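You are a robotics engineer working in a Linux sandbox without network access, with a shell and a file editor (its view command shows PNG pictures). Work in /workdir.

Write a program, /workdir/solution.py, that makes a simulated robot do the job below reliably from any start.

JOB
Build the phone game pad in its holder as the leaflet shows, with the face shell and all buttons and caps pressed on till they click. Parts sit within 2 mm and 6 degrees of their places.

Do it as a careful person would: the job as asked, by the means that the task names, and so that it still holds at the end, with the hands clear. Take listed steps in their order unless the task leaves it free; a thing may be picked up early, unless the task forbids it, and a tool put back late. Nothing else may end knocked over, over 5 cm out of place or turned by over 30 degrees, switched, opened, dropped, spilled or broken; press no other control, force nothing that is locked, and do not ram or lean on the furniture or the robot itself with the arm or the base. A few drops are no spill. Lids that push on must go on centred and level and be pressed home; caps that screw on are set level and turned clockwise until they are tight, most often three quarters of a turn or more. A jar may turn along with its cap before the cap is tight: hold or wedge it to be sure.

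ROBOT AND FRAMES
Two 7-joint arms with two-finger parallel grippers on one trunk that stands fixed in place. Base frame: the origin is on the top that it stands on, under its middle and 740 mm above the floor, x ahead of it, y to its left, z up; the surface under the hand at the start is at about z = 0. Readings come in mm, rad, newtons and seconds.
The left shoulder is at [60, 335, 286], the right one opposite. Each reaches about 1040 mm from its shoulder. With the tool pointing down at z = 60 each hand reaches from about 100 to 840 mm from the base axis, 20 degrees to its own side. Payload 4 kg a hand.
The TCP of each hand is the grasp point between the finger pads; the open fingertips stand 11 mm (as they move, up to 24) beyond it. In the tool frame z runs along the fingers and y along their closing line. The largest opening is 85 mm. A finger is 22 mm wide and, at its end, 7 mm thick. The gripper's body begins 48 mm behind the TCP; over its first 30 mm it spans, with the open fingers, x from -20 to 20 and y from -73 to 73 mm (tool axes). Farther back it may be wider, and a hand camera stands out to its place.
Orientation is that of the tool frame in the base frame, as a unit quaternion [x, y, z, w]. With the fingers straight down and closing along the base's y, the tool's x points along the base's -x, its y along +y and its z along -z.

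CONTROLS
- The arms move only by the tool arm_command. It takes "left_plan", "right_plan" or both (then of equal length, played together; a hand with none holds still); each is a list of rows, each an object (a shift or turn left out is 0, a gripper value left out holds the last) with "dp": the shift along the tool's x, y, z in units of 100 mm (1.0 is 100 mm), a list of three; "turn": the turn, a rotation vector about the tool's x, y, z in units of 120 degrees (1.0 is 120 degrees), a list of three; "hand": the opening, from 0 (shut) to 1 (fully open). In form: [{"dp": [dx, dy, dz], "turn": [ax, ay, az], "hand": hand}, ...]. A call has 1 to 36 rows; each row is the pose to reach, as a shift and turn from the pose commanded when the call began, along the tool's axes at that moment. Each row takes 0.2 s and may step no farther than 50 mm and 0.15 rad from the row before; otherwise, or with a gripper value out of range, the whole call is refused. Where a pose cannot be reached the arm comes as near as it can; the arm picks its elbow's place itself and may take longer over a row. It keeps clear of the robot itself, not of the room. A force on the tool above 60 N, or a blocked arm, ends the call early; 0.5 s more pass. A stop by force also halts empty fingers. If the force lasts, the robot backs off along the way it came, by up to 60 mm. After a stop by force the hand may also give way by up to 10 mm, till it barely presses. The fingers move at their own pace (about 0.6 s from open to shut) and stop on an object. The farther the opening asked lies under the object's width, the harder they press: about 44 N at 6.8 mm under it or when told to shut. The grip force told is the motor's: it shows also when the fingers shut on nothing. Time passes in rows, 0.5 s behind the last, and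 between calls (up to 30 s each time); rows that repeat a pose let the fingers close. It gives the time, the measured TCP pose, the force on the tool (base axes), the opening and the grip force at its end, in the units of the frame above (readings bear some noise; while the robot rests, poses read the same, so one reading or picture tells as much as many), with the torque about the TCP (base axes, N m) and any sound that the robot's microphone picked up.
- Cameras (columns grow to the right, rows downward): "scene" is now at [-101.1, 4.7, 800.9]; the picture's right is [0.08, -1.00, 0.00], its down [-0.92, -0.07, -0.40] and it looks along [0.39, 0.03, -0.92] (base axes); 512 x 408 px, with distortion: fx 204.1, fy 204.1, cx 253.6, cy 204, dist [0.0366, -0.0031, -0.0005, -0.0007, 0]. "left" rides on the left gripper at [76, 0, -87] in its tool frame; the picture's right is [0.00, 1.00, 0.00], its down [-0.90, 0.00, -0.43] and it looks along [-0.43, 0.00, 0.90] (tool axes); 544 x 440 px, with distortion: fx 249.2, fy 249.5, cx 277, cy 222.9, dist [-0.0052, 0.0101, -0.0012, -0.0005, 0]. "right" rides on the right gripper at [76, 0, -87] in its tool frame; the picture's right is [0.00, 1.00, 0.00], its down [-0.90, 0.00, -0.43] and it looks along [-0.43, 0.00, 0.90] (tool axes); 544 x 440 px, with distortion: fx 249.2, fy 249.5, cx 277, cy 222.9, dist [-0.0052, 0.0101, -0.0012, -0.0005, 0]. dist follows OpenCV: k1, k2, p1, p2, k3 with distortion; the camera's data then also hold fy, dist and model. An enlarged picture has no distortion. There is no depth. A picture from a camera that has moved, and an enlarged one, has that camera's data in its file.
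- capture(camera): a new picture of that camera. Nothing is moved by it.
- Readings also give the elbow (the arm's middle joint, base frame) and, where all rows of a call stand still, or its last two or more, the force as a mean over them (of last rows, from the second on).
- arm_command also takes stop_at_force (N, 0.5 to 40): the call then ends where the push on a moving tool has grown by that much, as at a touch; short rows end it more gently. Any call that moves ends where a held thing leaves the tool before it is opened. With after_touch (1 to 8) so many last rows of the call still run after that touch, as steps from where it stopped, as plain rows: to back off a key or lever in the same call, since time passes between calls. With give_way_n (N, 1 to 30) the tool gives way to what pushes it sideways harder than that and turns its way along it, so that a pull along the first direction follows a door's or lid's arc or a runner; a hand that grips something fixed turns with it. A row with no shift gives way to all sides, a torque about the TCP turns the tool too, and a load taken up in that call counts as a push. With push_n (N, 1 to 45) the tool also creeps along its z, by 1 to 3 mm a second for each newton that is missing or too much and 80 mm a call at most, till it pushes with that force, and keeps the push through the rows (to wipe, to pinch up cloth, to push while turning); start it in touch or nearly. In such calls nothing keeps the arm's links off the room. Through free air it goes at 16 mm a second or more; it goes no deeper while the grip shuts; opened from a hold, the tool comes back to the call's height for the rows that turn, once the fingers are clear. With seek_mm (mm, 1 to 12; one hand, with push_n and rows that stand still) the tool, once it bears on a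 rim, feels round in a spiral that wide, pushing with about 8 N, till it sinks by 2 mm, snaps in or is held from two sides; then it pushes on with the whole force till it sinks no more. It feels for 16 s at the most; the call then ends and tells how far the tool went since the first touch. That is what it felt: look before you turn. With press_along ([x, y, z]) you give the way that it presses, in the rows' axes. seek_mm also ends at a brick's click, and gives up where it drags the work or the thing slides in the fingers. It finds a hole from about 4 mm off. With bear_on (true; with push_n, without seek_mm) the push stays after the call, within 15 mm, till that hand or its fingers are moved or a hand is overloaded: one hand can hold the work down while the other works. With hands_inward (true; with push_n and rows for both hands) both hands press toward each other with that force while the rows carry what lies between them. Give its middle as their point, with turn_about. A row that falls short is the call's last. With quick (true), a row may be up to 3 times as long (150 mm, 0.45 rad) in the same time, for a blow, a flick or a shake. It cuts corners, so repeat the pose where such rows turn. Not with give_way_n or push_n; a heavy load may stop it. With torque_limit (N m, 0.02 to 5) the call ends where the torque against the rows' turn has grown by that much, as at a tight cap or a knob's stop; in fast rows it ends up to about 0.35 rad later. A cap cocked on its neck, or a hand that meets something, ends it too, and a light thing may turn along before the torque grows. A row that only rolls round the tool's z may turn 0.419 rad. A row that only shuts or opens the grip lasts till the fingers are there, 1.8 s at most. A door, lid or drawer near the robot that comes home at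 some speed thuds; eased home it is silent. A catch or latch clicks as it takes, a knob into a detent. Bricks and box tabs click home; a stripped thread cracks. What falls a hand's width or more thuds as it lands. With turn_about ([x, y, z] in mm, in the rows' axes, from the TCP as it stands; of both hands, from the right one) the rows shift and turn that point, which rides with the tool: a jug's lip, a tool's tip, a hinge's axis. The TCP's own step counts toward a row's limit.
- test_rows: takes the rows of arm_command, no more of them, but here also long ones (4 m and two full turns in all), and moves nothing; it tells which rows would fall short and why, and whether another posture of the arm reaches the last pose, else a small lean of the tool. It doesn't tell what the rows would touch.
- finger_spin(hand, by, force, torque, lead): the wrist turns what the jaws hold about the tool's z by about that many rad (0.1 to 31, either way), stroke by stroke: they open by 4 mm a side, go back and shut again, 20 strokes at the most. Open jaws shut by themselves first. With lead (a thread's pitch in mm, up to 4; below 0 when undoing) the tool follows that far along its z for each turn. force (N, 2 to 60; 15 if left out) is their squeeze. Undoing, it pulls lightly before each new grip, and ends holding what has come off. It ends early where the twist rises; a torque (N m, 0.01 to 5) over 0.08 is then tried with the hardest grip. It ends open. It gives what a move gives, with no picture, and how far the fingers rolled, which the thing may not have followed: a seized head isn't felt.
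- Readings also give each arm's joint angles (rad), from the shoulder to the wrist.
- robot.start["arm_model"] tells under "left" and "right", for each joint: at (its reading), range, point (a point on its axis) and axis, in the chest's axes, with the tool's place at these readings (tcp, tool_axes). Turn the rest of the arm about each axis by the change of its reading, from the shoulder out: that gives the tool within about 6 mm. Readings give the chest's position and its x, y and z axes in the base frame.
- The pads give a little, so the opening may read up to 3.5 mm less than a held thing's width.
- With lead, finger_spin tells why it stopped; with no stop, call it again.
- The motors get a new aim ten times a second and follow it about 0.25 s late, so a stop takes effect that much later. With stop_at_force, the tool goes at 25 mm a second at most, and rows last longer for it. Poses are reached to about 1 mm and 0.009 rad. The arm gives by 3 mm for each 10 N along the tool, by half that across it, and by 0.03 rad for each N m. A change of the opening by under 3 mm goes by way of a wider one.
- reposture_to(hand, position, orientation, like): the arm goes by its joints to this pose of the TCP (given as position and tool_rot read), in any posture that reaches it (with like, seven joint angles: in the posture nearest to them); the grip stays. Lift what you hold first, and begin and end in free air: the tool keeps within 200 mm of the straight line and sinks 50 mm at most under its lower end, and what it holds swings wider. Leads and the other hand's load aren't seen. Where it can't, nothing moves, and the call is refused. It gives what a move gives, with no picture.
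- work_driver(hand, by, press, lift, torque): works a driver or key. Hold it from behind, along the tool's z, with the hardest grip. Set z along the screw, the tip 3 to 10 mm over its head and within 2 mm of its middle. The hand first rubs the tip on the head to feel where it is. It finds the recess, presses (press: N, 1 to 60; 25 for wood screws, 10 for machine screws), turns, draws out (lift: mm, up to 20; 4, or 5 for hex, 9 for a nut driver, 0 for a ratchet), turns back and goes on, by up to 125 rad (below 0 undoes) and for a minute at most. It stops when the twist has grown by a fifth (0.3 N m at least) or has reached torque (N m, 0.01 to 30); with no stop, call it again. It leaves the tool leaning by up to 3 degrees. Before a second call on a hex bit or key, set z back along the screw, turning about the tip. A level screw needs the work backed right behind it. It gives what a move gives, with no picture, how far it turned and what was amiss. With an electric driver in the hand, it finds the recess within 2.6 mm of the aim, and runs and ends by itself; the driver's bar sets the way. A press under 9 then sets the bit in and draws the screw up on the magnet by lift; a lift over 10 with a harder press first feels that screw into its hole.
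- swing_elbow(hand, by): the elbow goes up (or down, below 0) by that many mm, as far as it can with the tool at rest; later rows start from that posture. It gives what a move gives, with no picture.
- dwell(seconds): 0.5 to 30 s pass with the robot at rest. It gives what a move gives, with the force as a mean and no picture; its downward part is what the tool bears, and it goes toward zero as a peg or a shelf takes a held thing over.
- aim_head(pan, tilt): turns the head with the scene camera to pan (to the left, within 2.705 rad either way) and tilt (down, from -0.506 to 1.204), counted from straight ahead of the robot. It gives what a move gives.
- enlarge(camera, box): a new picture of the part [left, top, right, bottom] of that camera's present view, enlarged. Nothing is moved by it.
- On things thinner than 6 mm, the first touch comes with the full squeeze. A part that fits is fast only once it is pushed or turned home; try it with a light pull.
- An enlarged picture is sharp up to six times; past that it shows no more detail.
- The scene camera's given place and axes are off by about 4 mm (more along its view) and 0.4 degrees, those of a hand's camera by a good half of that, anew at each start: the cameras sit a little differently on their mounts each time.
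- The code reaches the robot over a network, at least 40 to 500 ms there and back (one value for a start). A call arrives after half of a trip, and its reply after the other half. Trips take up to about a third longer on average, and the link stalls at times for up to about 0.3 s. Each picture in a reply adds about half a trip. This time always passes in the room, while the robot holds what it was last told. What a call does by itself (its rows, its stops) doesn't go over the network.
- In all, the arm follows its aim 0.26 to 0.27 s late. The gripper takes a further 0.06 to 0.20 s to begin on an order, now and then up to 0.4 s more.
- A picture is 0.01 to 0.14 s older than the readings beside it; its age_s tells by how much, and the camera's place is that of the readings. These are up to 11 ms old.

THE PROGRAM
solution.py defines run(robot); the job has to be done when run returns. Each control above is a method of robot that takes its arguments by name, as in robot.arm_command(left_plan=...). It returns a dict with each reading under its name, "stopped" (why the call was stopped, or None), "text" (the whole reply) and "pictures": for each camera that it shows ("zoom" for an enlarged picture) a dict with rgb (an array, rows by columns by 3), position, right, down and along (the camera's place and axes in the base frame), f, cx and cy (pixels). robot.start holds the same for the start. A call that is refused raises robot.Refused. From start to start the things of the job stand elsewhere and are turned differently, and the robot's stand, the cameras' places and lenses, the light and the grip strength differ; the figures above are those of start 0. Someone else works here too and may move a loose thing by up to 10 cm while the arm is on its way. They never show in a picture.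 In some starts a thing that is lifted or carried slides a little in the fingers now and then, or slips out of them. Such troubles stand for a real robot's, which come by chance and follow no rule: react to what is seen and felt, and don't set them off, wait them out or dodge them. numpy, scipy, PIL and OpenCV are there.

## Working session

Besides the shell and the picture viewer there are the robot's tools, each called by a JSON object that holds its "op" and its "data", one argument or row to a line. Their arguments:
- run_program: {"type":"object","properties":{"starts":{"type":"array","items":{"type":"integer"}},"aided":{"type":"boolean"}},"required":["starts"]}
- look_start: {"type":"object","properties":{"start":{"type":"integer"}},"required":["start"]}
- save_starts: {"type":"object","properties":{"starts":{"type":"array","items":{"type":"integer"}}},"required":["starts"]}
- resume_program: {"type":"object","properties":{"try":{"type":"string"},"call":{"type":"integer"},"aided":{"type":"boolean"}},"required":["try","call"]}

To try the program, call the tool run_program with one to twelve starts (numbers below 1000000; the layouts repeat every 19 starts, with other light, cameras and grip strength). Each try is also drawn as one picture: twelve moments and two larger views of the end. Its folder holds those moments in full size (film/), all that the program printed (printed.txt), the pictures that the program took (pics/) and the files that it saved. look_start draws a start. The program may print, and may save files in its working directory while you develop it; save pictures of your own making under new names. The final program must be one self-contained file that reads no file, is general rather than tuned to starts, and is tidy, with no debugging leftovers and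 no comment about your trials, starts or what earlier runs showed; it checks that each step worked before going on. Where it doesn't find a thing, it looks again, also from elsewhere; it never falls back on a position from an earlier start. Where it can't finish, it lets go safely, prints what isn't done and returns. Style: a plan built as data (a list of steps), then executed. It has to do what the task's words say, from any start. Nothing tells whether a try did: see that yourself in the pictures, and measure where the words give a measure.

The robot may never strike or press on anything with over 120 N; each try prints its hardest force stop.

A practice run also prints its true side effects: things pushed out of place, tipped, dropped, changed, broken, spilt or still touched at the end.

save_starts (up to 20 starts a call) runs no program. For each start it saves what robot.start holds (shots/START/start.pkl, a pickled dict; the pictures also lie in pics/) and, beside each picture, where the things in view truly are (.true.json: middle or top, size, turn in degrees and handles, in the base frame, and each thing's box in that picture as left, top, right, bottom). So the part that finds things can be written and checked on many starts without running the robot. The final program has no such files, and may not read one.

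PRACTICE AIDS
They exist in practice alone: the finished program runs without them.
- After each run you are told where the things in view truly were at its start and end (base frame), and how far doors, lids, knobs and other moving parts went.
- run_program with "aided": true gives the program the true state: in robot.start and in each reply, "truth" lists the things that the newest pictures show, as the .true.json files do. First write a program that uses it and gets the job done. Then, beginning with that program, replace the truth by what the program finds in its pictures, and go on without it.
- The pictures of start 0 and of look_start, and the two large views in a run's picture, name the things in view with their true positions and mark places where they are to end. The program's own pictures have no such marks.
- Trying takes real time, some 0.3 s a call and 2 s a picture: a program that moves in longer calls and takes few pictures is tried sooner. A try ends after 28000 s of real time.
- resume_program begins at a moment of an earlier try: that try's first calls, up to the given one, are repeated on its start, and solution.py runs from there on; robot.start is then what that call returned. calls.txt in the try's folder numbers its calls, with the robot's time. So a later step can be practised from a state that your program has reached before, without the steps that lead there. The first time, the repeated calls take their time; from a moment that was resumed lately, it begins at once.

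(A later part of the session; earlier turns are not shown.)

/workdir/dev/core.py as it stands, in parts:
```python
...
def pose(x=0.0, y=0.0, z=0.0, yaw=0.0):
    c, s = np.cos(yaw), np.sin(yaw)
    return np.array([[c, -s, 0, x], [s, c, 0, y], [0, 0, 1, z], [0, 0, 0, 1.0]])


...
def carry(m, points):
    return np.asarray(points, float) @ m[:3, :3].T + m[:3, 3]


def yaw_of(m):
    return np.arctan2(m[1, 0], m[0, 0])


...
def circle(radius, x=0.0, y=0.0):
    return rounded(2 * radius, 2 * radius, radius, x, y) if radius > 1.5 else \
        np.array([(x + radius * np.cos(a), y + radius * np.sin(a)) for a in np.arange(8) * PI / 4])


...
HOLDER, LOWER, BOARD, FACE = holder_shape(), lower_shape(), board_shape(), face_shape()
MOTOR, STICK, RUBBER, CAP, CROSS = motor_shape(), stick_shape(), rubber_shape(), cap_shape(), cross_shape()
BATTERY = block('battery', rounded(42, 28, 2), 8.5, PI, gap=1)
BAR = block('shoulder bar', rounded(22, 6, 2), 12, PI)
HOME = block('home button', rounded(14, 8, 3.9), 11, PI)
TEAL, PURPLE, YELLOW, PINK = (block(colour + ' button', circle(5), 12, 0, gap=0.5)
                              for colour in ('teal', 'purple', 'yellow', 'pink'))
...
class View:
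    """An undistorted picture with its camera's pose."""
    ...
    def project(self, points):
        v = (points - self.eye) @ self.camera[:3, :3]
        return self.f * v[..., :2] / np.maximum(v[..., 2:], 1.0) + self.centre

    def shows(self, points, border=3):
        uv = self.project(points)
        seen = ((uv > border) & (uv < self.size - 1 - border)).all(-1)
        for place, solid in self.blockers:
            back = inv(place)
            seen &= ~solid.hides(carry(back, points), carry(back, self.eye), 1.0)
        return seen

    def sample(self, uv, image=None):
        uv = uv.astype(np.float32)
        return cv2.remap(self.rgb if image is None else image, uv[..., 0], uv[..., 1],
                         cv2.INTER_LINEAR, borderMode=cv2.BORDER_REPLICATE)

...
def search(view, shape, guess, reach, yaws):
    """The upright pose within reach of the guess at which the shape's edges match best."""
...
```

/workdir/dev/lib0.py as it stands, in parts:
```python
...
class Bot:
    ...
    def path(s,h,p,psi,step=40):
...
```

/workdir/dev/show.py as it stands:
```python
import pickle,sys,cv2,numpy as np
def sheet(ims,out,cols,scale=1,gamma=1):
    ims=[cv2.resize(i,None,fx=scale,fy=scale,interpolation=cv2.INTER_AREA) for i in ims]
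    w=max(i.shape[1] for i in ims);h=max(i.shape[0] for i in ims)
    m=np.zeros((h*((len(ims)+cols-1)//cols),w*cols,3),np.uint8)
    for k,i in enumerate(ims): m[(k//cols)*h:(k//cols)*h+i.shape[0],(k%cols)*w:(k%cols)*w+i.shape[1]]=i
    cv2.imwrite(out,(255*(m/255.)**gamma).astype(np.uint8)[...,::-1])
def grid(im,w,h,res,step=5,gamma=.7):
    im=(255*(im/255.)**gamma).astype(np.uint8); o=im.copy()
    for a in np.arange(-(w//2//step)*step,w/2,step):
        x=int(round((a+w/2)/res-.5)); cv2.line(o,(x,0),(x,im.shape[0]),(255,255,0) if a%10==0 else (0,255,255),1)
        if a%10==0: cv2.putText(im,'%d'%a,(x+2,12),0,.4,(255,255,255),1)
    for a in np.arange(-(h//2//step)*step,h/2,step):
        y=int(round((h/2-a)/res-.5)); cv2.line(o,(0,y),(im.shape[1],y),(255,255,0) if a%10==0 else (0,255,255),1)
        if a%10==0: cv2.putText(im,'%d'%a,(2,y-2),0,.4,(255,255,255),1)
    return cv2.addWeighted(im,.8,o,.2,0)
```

View /workdir/tmp/mos16.png

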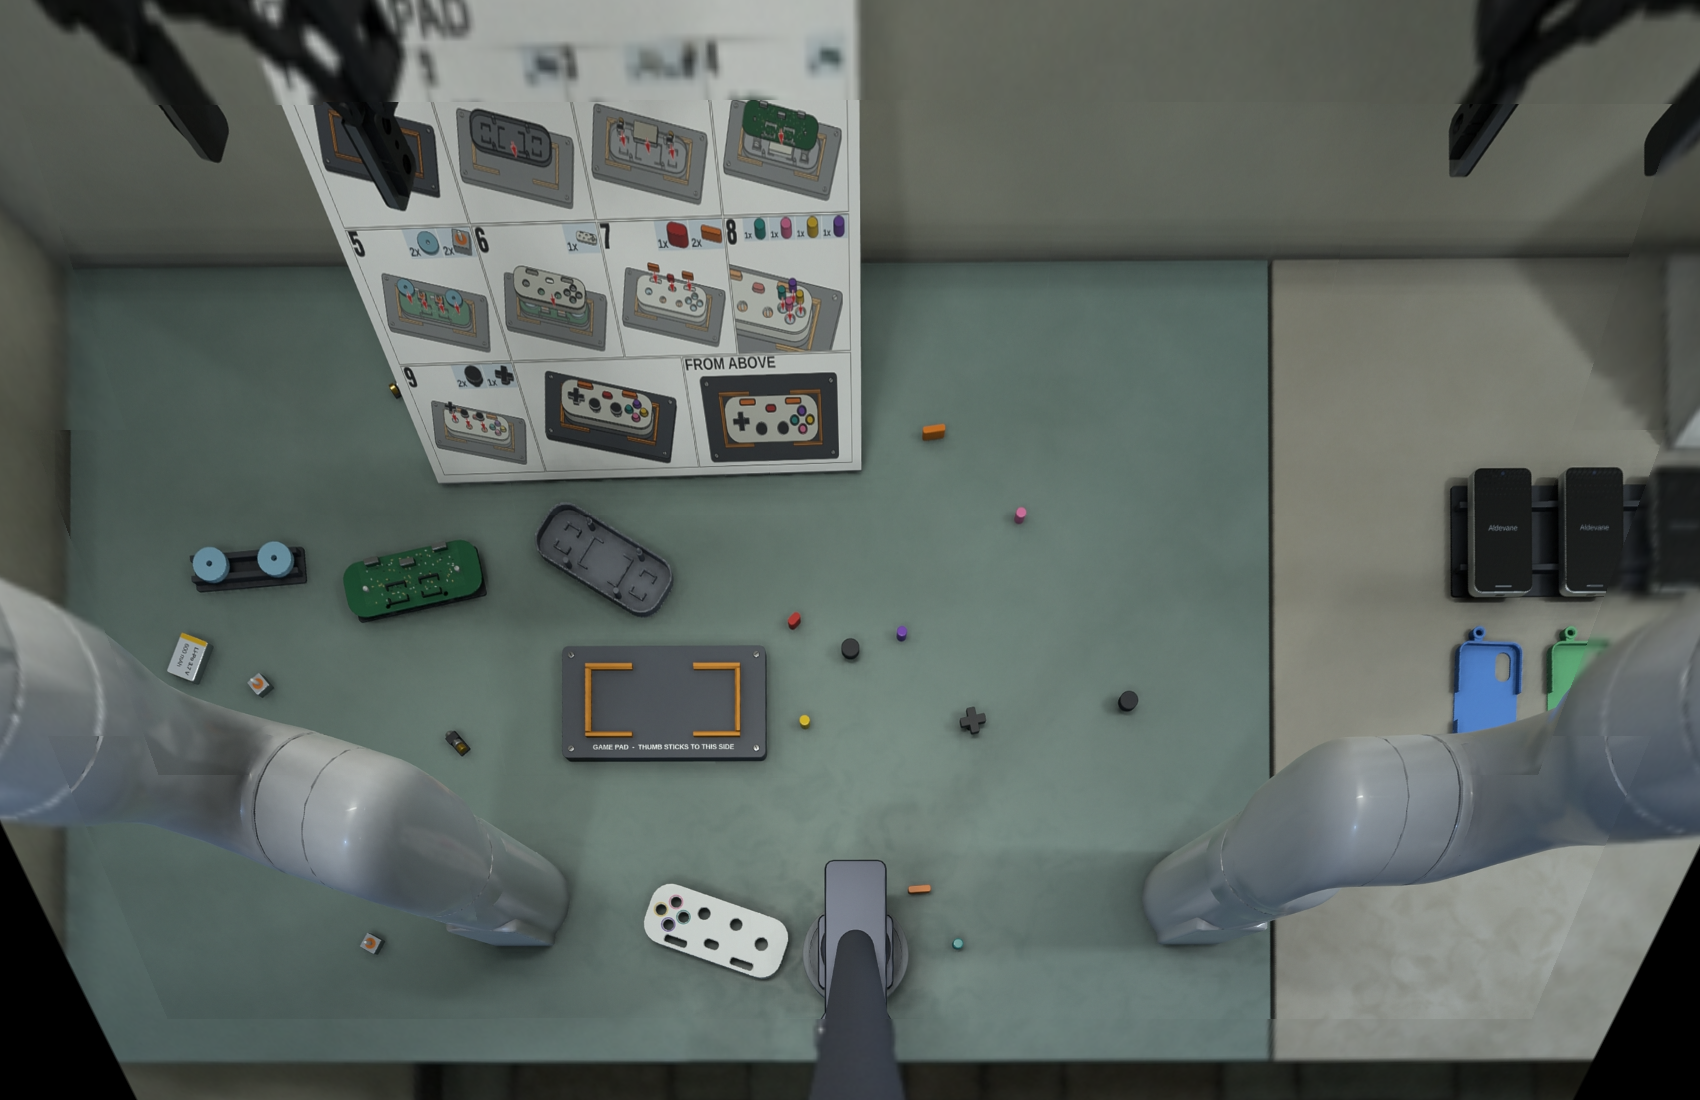

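```bash
cd /workdir; python3 - <<'E'
import pickle,numpy as np
for i in range(19):
    d=pickle.load(open(f'data/survey{i}.pkl','rb'))
    print(i,len(d['truth']),' '.join('%s(%d,%d,%d)'%(v['name'].split()[0][:3]+v['name'].split()[1][:1],v['centre'][0],v['centre'][1],v['yaw']) for v in sorted(d['truth'].values(),key=lambda v:v['name'])))
E
```

```text
0 18 cirb(366,258,-119) conr(340,463,-118) conr(310,406,-118) dirc(448,-93,-157) facs(265,-238,34) homb(412,-47,139) lows(148,112,-144) padb(462,546,-172) plab(273,-118,44) plab(353,-363,-5) rumm(541,331,-36) rumm(438,478,-131) shob(399,89,78) shob(390,-385,-3) stim(484,-21,-55) stim(469,392,-26) thuc(313,-384,-179) thuc(206,-476,-129)
1 17 cirb(383,263,-84) conr(446,446,-122) conr(413,391,-122) dirc(78,-127,-34) facs(411,-335,-152) homb(379,95,150) lows(54,165,-69) padb(421,6,178) plab(189,-189,-180) rumm(244,357,61) rumm(173,323,6) shob(297,-329,-99) shob(162,-395,158) stim(178,216,-105) stim(266,171,33) thuc(261,-358,-105) thuc(309,-169,-64)
2 17 cirb(447,358,-90) conr(566,500,-106) conr(548,439,-106) dirc(205,98,-20) facs(133,36,-92) homb(322,-9,30) lows(315,338,149) padb(416,203,-6) plab(418,-318,-139) rumm(272,451,-26) rumm(144,441,-135) shob(321,-48,95) shob(254,-378,-61) stim(181,179,-162) stim(265,520,-176) thuc(527,-219,146) thuc(365,-77,161)
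3 17 cirb(348,180,-113) conr(561,372,-118) conr(532,316,-118) dirc(348,-237,-18) facs(583,-436,-115) homb(267,-255,124) lows(440,19,36) padb(187,16,143) plab(400,-143,15) rumm(319,444,171) rumm(225,310,-7) shob(408,-204,95) shob(350,-182,94) stim(263,291,-65) stim(105,40,74) thuc(176,-237,156) thuc(393,-288,152)
4 18 cirb(364,57,-58) conr(509,230,-61) conr(540,174,-61) dirc(379,-156,179) facs(264,-333,180) homb(459,-100,-119) lows(125,160,-142) padb(424,-206,157) plab(535,-554,-15) plab(138,-185,-86) rumm(363,226,-78) rumm(470,305,152) shob(453,-363,130) shob(110,-508,-111) stim(483,78,129) stim(411,-44,85) thuc(476,-433,-102) thuc(177,-444,86)
5 17 cirb(444,211,-83) conr(583,361,-115) conr(557,303,-115) dirc(444,-275,108) facs(243,-130,-3) homb(430,-189,-86) lows(171,93,59) padb(202,393,-176) plab(298,-258,-137) rumm(420,547,-1) rumm(410,359,0) shob(204,-77,2) shob(102,-394,67) stim(399,-71,-9) stim(314,248,48) thuc(459,-17,115) thuc(344,-119,-15)
6 17 cirb(426,130,-53) conr(425,349,-106) conr(408,287,-106) dirc(379,-464,-8) facs(275,-265,31) homb(511,-291,161) lows(237,133,-17) padb(323,248,44) plab(470,-344,-123) rumm(262,291,144) rumm(505,339,-44) shob(460,-150,179) shob(197,-412,49) stim(255,419,-112) stim(205,267,81) thuc(381,-547,146) thuc(520,-443,33)
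7 16 cirb(452,184,-76) conr(427,457,-91) conr(426,393,-91) dirc(414,-47,82) facs(393,-254,80) homb(213,-159,-40) lows(303,306,110) padb(474,-24,-106) rumm(228,481,-38) rumm(363,451,-118) shob(318,-134,-147) shob(162,58,-52) stim(183,421,-143) stim(191,173,129) thuc(216,-232,45) thuc(514,-130,174)
8 16 cirb(405,325,-75) conr(528,451,-96) conr(521,387,-96) dirc(313,-66,19) facs(195,-102,141) homb(344,8,-154) lows(126,133,65) padb(258,306,-97) rumm(356,162,67) rumm(329,488,-42) shob(278,-272,173) shob(144,-234,30) stim(247,232,-31) stim(214,403,-172) thuc(401,-20,-32) thuc(181,-213,-11)
9 18 cirb(402,-50,-80) conr(530,231,-107) conr(511,170,-107) dirc(303,-401,62) facs(338,-326,3) homb(151,-564,-129) lows(113,-177,39) padb(289,8,101) plab(402,-166,11) plab(188,-513,-51) rumm(509,306,165) rumm(271,59,-4) shob(224,-263,-15) shob(634,-435,-66) stim(122,84,36) stim(432,239,-162) thuc(290,-567,66) thuc(547,-416,-57)
10 16 cirb(418,286,-83) conr(419,465,-90) conr(418,401,-90) dirc(442,-405,-120) facs(161,-122,148) homb(339,-110,-101) lows(595,412,139) padb(224,213,-92) rumm(275,184,173) rumm(219,295,-52) shob(261,-213,-89) shob(471,-156,156) stim(442,151,-56) stim(379,519,-115) thuc(455,-255,106) thuc(434,-166,3)
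11 16 cirb(433,382,-89) conr(480,565,-57) conr(516,512,-57) dirc(487,-53,-87) facs(131,-80,20) homb(242,15,-48) lows(418,55,113) padb(229,377,140) rumm(438,264,128) rumm(360,353,133) shob(382,-234,50) shob(495,-112,-60) stim(343,483,13) stim(193,526,-82) thuc(456,-121,29) thuc(274,-47,137)
12 16 cirb(366,229,-85) conr(501,407,-91) conr(500,343,-91) dirc(196,-65,52) facs(120,16,-101) homb(539,-300,135) lows(178,225,-72) padb(416,-76,153) rumm(375,487,8) rumm(280,499,149) shob(272,-272,-74) shob(223,-349,12) stim(451,121,-8) stim(258,240,-170) thuc(389,-284,-48) thuc(554,-337,168)
13 16 cirb(423,205,-60) conr(487,377,-120) conr(455,321,-120) dirc(401,62,72) facs(156,-26,-48) homb(348,-98,140) lows(303,517,12) padb(146,330,2) rumm(303,334,-23) rumm(621,350,-170) shob(481,-254,171) shob(140,-243,52) stim(354,447,-156) stim(403,339,-170) thuc(289,-117,79) thuc(128,-286,97)
14 17 cirb(411,115,-65) conr(326,338,-102) conr(312,276,-102) dirc(420,-422,47) facs(214,-297,173) homb(334,-562,72) lows(433,-86,-70) padb(195,281,-20) plab(490,-233,156) rumm(446,270,16) rumm(312,201,-34) shob(402,-512,170) shob(326,-244,-14) stim(63,106,-94) stim(498,90,46) thuc(323,-429,-82) thuc(211,-410,99)
15 17 cirb(414,163,-66) conr(489,355,-93) conr(486,291,-93) dirc(375,5,119) facs(165,-208,-46) homb(155,-341,61) lows(346,367,106) padb(470,17,170) plab(339,70,67) rumm(162,30,160) rumm(326,199,9) shob(484,-402,16) shob(206,-367,-109) stim(273,277,-102) stim(414,-53,-25) thuc(543,-357,93) thuc(433,-336,-65)
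16 17 cirb(374,435,-78) conr(387,633,-85) conr(393,569,-85) dirc(232,-115,102) facs(26,136,71) homb(334,60,-44) lows(395,248,58) padb(300,661,159) plab(320,-46,-48) rumm(215,395,131) rumm(572,451,32) shob(520,-78,98) shob(68,-63,-87) stim(273,591,40) stim(16,479,151) thuc(303,5,5) thuc(251,-267,-173)
17 17 cirb(463,171,-85) conr(410,356,-65) conr(437,298,-65) dirc(402,-94,63) facs(163,-149,-3) homb(398,-414,107) lows(265,206,118) padb(291,475,-122) plab(497,-187,114) rumm(372,191,116) rumm(532,350,45) shob(394,-38,-86) shob(154,-324,78) stim(266,370,140) stim(175,192,168) thuc(401,143,-75) thuc(224,-224,-171)
18 16 cirb(374,224,-101) conr(419,443,-116) conr(391,386,-116) dirc(437,76,-12) facs(296,-165,101) homb(449,-231,-85) lows(519,534,-109) padb(241,427,-11) rumm(180,64,55) rumm(251,481,31) shob(484,-365,-12) shob(429,-112,-106) stim(389,-60,-13) stim(502,334,94) thuc(406,-379,-74) thuc(496,-119,55)
```

```bash
cd /workdir; python3 - <<'E'
import pickle,numpy as np,sys
sys.path.insert(0,'dev')
from show import sheet
L=pickle.load(open('data/geo0.pkl','rb'))
import collections
print(collections.Counter(l['tag'] for l in L))
ims=[l['pic']['rgb'] for l in L if l['tag']=='lower_z']
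ims2=[l['pic']['rgb'] for l in L if l['tag']=='board_z']
sheet([ims[4],ims[7],ims[9],ims2[3],ims2[4],ims2[10]],'tmp/a.png',3,gamma=.7)
ims=[l['pic']['rgb'] for l in L if l['tag'] in('fingers',)]
ims2=[l['pic']['rgb'] for l in L if l['tag'] in('mast',)]
sheet([ims[0],ims[2],ims[5]]+ims2,'tmp/b.png',3,gamma=.7)
E
```

```text
Counter({'holder_z': 24, 'holder': 12, 'lower_z': 12, 'board_z': 12, 'face_z': 12, 'fingers': 6, 'lower': 4, 'board': 4, 'rubber': 4, 'motor': 4, 'face': 4, 'stick': 3, 'cap': 3, 'cross': 3, 'mast': 3, 'battery': 2})
```

View /workdir/tmp/a.png

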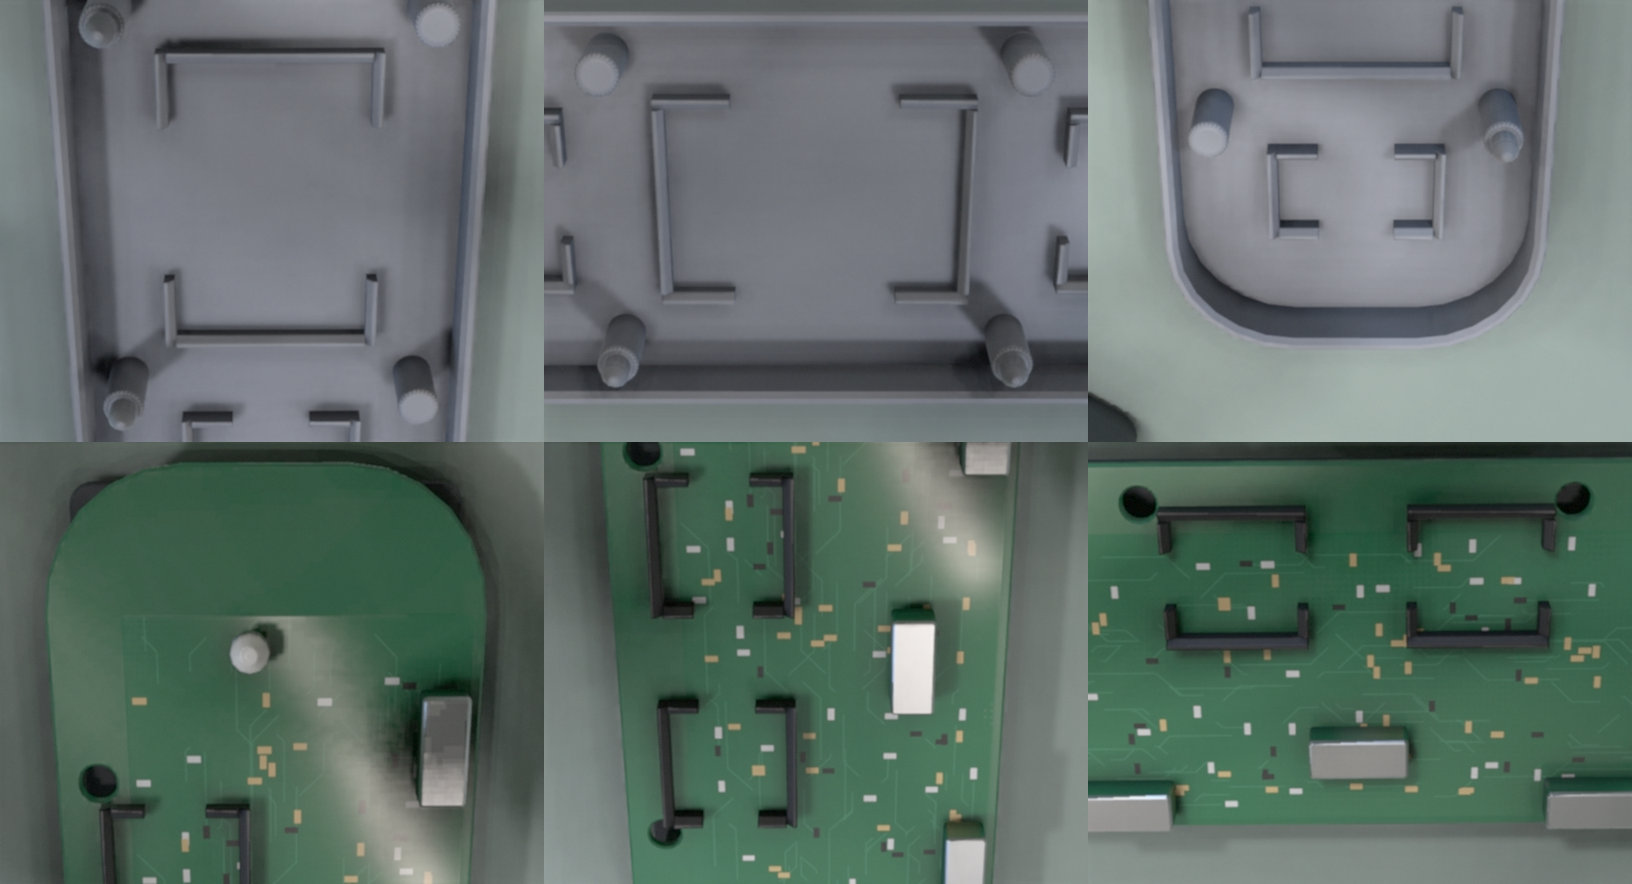

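View /workdir/tmp/b.png

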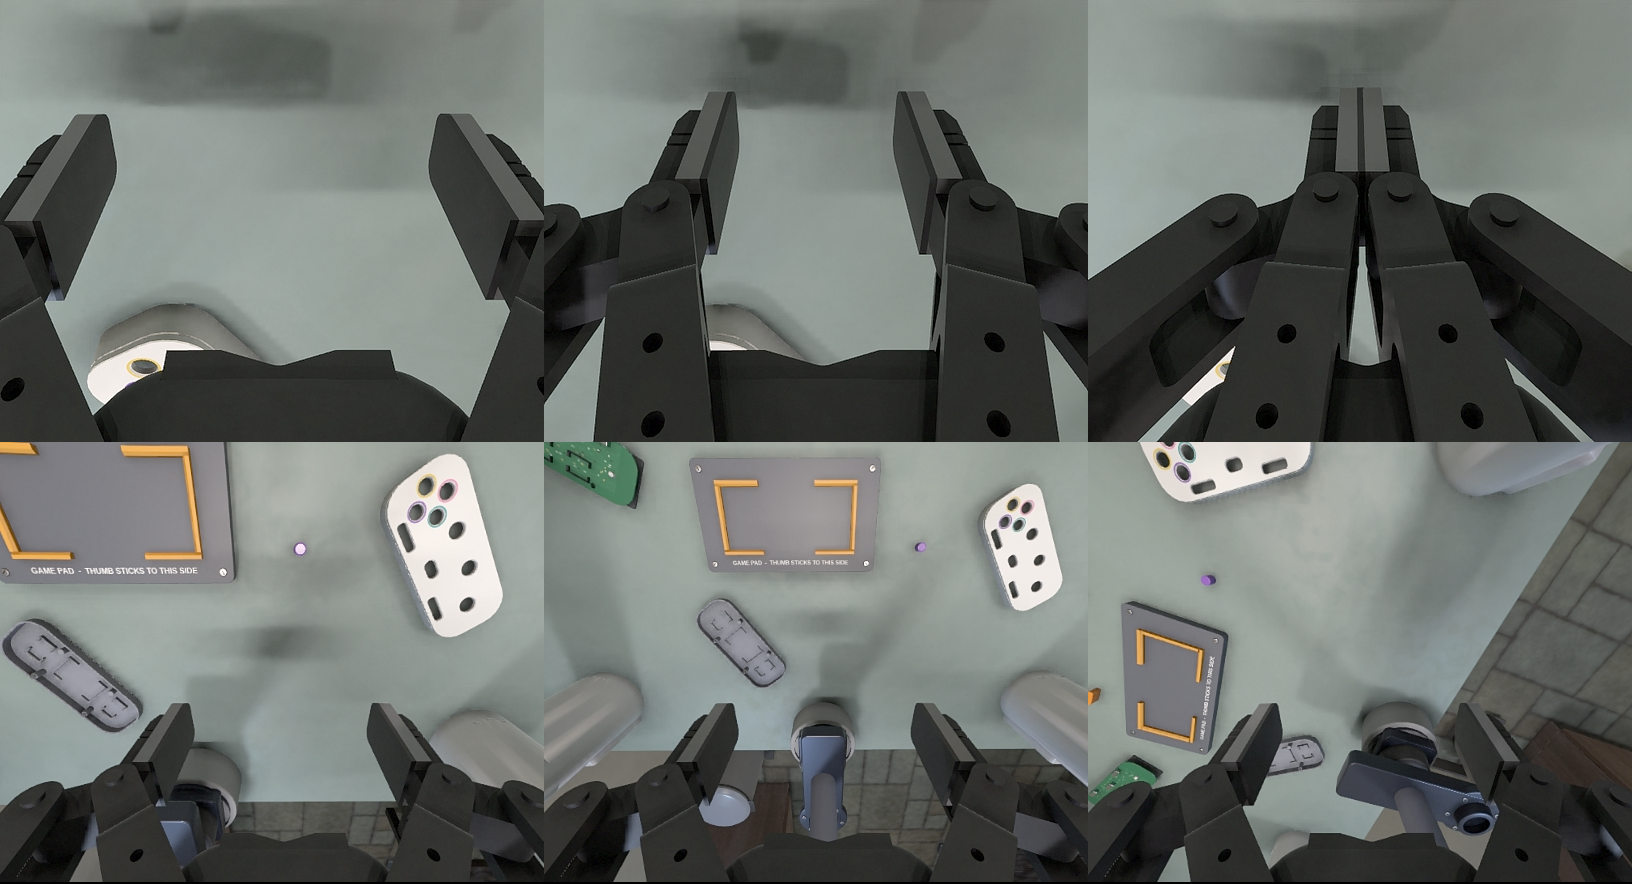

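```bash
cd /workdir; cat > dev/tint.py <<'E'
import sys,pickle; sys.path.insert(0,'dev')
from core import *
np.set_printoptions(suppress=True,precision=2,linewidth=160)
import collections
S={'lower shell':[(0,0,2),(10,0,2),(60,0,2),(-60,0,2)],'pad battery':[(0,10,8),(0,-10,8),(-17,0,8)],'battery band':[(18.5,0,8)],'circuit board':[(60,0,2),(-60,0,2),(58,15,2),(-58,-15,2)],'rumble motor':[(0,-4,10),(3,-4,10)],
'brass':[(0,8,8)],'stick module':[(6.5,6.5,8),(-6.5,6.5,8),(6.5,-6.5,8),(-6.5,-6.5,8)],'disc':[(3.7,0,8),(-3.7,0,8),(0,3.7,8),(0,-3.7,8)],'contact rubber':[(10,0,5),(-10,0,5),(0,10,5)],'face shell':[(0,0,16),(20,5,16),(-20,5,16),(-62,0,16)],
'shoulder bar':[(0,0,12)],'direction cross':[(0,0,15)],'home button':[(0,0,11)],'play button':[(0,0,12)],'thumb cap':[(0,0,15)]}
alias={'battery band':'pad battery','brass':'rumble motor','disc':'stick module'}
out=collections.defaultdict(list)
for i in range(19):
    d=pickle.load(open(f'data/survey{i}.pkl','rb'))
    for kind,pics in (('head',d['tiles']),('hand',d['hand'])):
      for name,pts in S.items():
        for t in d['truth'].values():
            if t['name']!=alias.get(name,name): continue
            P=pose(*t['centre'][:2],t['foot_top_z'][0],np.radians(t['yaw']))
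            for p in pics:
                v=View(p)
                if not v.shows(P[None,:3,3],70).all(): continue
                # coarse alignment
                sh={'lower shell':LOWER,'pad battery':BATTERY,'circuit board':BOARD,'rumble motor':MOTOR,'stick module':STICK,'contact rubber':RUBBER,'face shell':FACE,'shoulder bar':BAR,'direction cross':CROSS,'home button':HOME,'play button':TEAL,'thumb cap':CAP}[t['name']]
                Q,sc=search(v,sh,P,16,[yaw_of(P)])
                if sc<.35: break
                c=np.median(v.sample(v.project(carry(Q,pts))[None])[0],0)
                ring=carry(Q,np.c_[circle(sh.radius+18),np.zeros(24)])
                b=np.median(v.sample(v.project(ring)[None])[0],0)
                l=np.log(c+10.)-np.log(b+10.)
                out[name,kind].append([l[1],l[0]-l[1],l[2]-l[1],sc,*b,i]); break
pickle.dump(out,open('data/tint.pkl','wb'))
for k,v in sorted(out.items()):
    v=np.array(v)
    if k[0]=='play button': print(k); print(v[np.argsort(v[:,1])]); continue
    print(k,len(v),'med',np.median(v[:,:4],0),'lo',np.percentile(v[:,:4],5,0),'hi',np.percentile(v[:,:4],95,0))
b=np.array(out['thumb cap','head'])[:,4:7]; l=np.log(b+10); print(np.c_[b,l[:,0]-l[:,1],l[:,2]-l[:,1]][::2])
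E
time python3 dev/tint.py
```

```text
('battery band', 'hand') 14 med [0.43 0.09 0.07 0.84] lo [0.41 0.08 0.06 0.81] hi [0.47 0.11 0.08 0.85]
('battery band', 'head') 13 med [0.44 0.09 0.08 0.83] lo [0.38 0.08 0.07 0.8 ] hi [0.49 0.11 0.09 0.85]
('brass', 'hand') 23 med [ 0.19  0.3  -0.68  0.67] lo [-0.3   0.18 -1.01  0.57] hi [ 0.68  0.35 -0.23  0.73]
('brass', 'head') 30 med [-0.14  0.35 -0.85  0.73] lo [-0.38  0.22 -1.19  0.63] hi [ 0.45  0.39 -0.37  0.77]
('circuit board', 'hand') 14 med [-0.12 -0.17 -0.14  0.75] lo [-0.21 -0.31 -0.21  0.73] hi [-0.01 -0.1  -0.09  0.76]
('circuit board', 'head') 16 med [-0.3  -0.55 -0.29  0.74] lo [-0.33 -0.58 -0.3   0.72] hi [-0.24 -0.49 -0.26  0.77]
('contact rubber', 'hand') 24 med [ 0.37 -0.15  0.15  0.88] lo [ 0.26 -0.17  0.13  0.85] hi [ 0.44 -0.13  0.17  0.89]
('contact rubber', 'head') 35 med [ 0.41 -0.15  0.15  0.85] lo [ 0.34 -0.16  0.14  0.78] hi [ 0.5  -0.13  0.17  0.87]
('direction cross', 'hand') 18 med [-0.55  0.11  0.06  0.68] lo [-0.74  0.07  0.04  0.63] hi [-0.47  0.12  0.13  0.73]
('direction cross', 'head') 16 med [-0.75  0.12  0.08  0.72] lo [-0.8   0.09  0.05  0.7 ] hi [-0.57  0.14  0.1   0.75]
('disc', 'hand') 26 med [-0.08  0.56 -0.45  0.77] lo [-0.12  0.51 -0.56  0.73] hi [-0.05  0.6  -0.29  0.79]
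('disc', 'head') 27 med [-0.09  0.61 -0.61  0.78] lo [-0.13  0.51 -0.71  0.76] hi [-0.03  0.64 -0.43  0.8 ]
('face shell', 'hand') 11 med [0.51 0.11 0.03 0.86] lo [0.43 0.1  0.02 0.79] hi [0.59 0.12 0.04 0.87]
('face shell', 'head') 14 med [0.51 0.11 0.03 0.84] lo [ 0.46  0.07 -0.    0.81] hi [0.57 0.13 0.04 0.86]
('home button', 'hand') 15 med [-0.44  0.86  0.    0.81] lo [-0.73  0.74 -0.02  0.79] hi [-0.32  1.15  0.04  0.83]
('home button', 'head') 16 med [-0.73  1.16 -0.02  0.82] lo [-0.79  0.93 -0.05  0.81] hi [-0.54  1.24  0.01  0.84]
('lower shell', 'hand') 12 med [-0.08  0.09  0.11  0.65] lo [-0.1   0.07  0.09  0.56] hi [-0.03  0.1   0.12  0.7 ]
('lower shell', 'head') 17 med [-0.05  0.08  0.11  0.62] lo [-0.16  0.07  0.08  0.52] hi [0.03 0.1  0.12 0.68]
('pad battery', 'hand') 14 med [0.42 0.1  0.07 0.84] lo [0.4  0.08 0.06 0.81] hi [0.45 0.11 0.08 0.85]
('pad battery', 'head') 13 med [0.44 0.1  0.08 0.83] lo [0.37 0.1  0.07 0.8 ] hi [0.44 0.13 0.09 0.85]
('play button', 'hand')
[[  0.13  -1.04   0.04   0.77  95.   107.    97.     4.  ]
 [  0.19   0.24  -1.16   0.86 142.   148.5  138.     0.  ]
 [  0.36   0.25  -0.67   0.86 126.5  137.5  126.5   15.  ]
 [  0.36   0.27  -0.76   0.85  93.   104.    93.5    9.  ]
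 [ -0.19   0.39   0.55   0.75 121.   139.   128.     3.  ]
 [ -0.42   0.47   0.73   0.77  96.   115.   113.    14.  ]
 [ -0.43   0.47   0.72   0.77 107.   116.   104.    16.  ]
 [ -0.47   0.52   0.8    0.77  90.   102.5  101.    17.  ]
 [ -0.49   0.54   0.79   0.75 102.   121.   118.     1.  ]
 [ -0.55   0.55   0.84   0.77  90.   101.    93.     9.  ]]
('play button', 'head')
[[  0.13  -0.68   0.03   0.8  109.   116.   105.     4.  ]
 [  0.31   0.28  -1.39   0.84 108.   119.   107.5   15.  ]
 [  0.31   0.28  -1.34   0.83  91.5  104.    99.5    9.  ]
 [  0.27   0.28  -1.4    0.83 107.5  118.5  104.     0.  ]
 [  0.33   0.29  -1.53   0.84  95.5  106.    96.     4.  ]
 [ -0.5    0.55   0.82   0.77 111.   129.   121.    16.  ]
 [ -0.54   0.55   0.82   0.78 128.5  139.5  124.5    0.  ]
 [ -0.54   0.57   0.86   0.78  87.    96.    87.     2.  ]
 [ -0.5    0.57   0.84   0.76  77.    89.    88.    17.  ]
 [ -0.56   0.57   0.84   0.78 120.5  140.   137.     5.  ]]
('rumble motor', 'hand') 23 med [-0.74  0.11  0.08  0.67] lo [-0.78  0.08  0.06  0.57] hi [-0.68  0.13  0.09  0.73]
('rumble motor', 'head') 30 med [-0.75  0.12  0.08  0.73] lo [-0.82  0.09  0.06  0.63] hi [-0.7   0.14  0.1   0.77]
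('shoulder bar', 'hand') 30 med [-0.04  0.61 -0.56  0.81] lo [-0.09  0.52 -0.78  0.79] hi [ 0.01  0.66 -0.39  0.84]
('shoulder bar', 'head') 24 med [-0.06  0.65 -0.7   0.82] lo [-0.09  0.56 -0.91  0.8 ] hi [ 0.01  0.68 -0.42  0.84]
('stick module', 'hand') 26 med [0.29 0.08 0.07 0.77] lo [0.23 0.07 0.05 0.73] hi [0.34 0.09 0.08 0.79]
('stick module', 'head') 27 med [0.31 0.09 0.07 0.78] lo [0.28 0.07 0.06 0.76] hi [0.35 0.1  0.08 0.8 ]
('thumb cap', 'hand') 25 med [-0.73  0.1   0.08  0.84] lo [-0.82  0.07  0.06  0.81] hi [-0.68  0.13  0.1   0.86]
('thumb cap', 'head') 27 med [-0.75  0.11  0.08  0.83] lo [-0.83  0.09  0.05  0.75] hi [-0.69  0.13  0.12  0.86]
[[105.5  116.   102.5   -0.09  -0.11]
 [ 89.   111.   110.    -0.2   -0.01]
 [ 81.    88.5   80.    -0.08  -0.09]
 [117.   136.5  132.5   -0.14  -0.03]
 [ 80.    99.5   97.    -0.2   -0.02]
 [ 80.    98.    98.    -0.18   0.  ]
 [ 88.   102.    97.5   -0.13  -0.04]
 [120.   131.   125.    -0.08  -0.04]
 [ 84.5   96.    87.5   -0.11  -0.08]
 [102.   114.   111.    -0.1   -0.02]
 [ 99.   112.   101.    -0.11  -0.09]
 [113.   131.   123.    -0.14  -0.06]
 [ 70.    81.    80.    -0.13  -0.01]
 [ 94.5  104.    90.    -0.09  -0.13]]
real	0m23.367s
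user	0m20.253s
sys	0m3.148s
```

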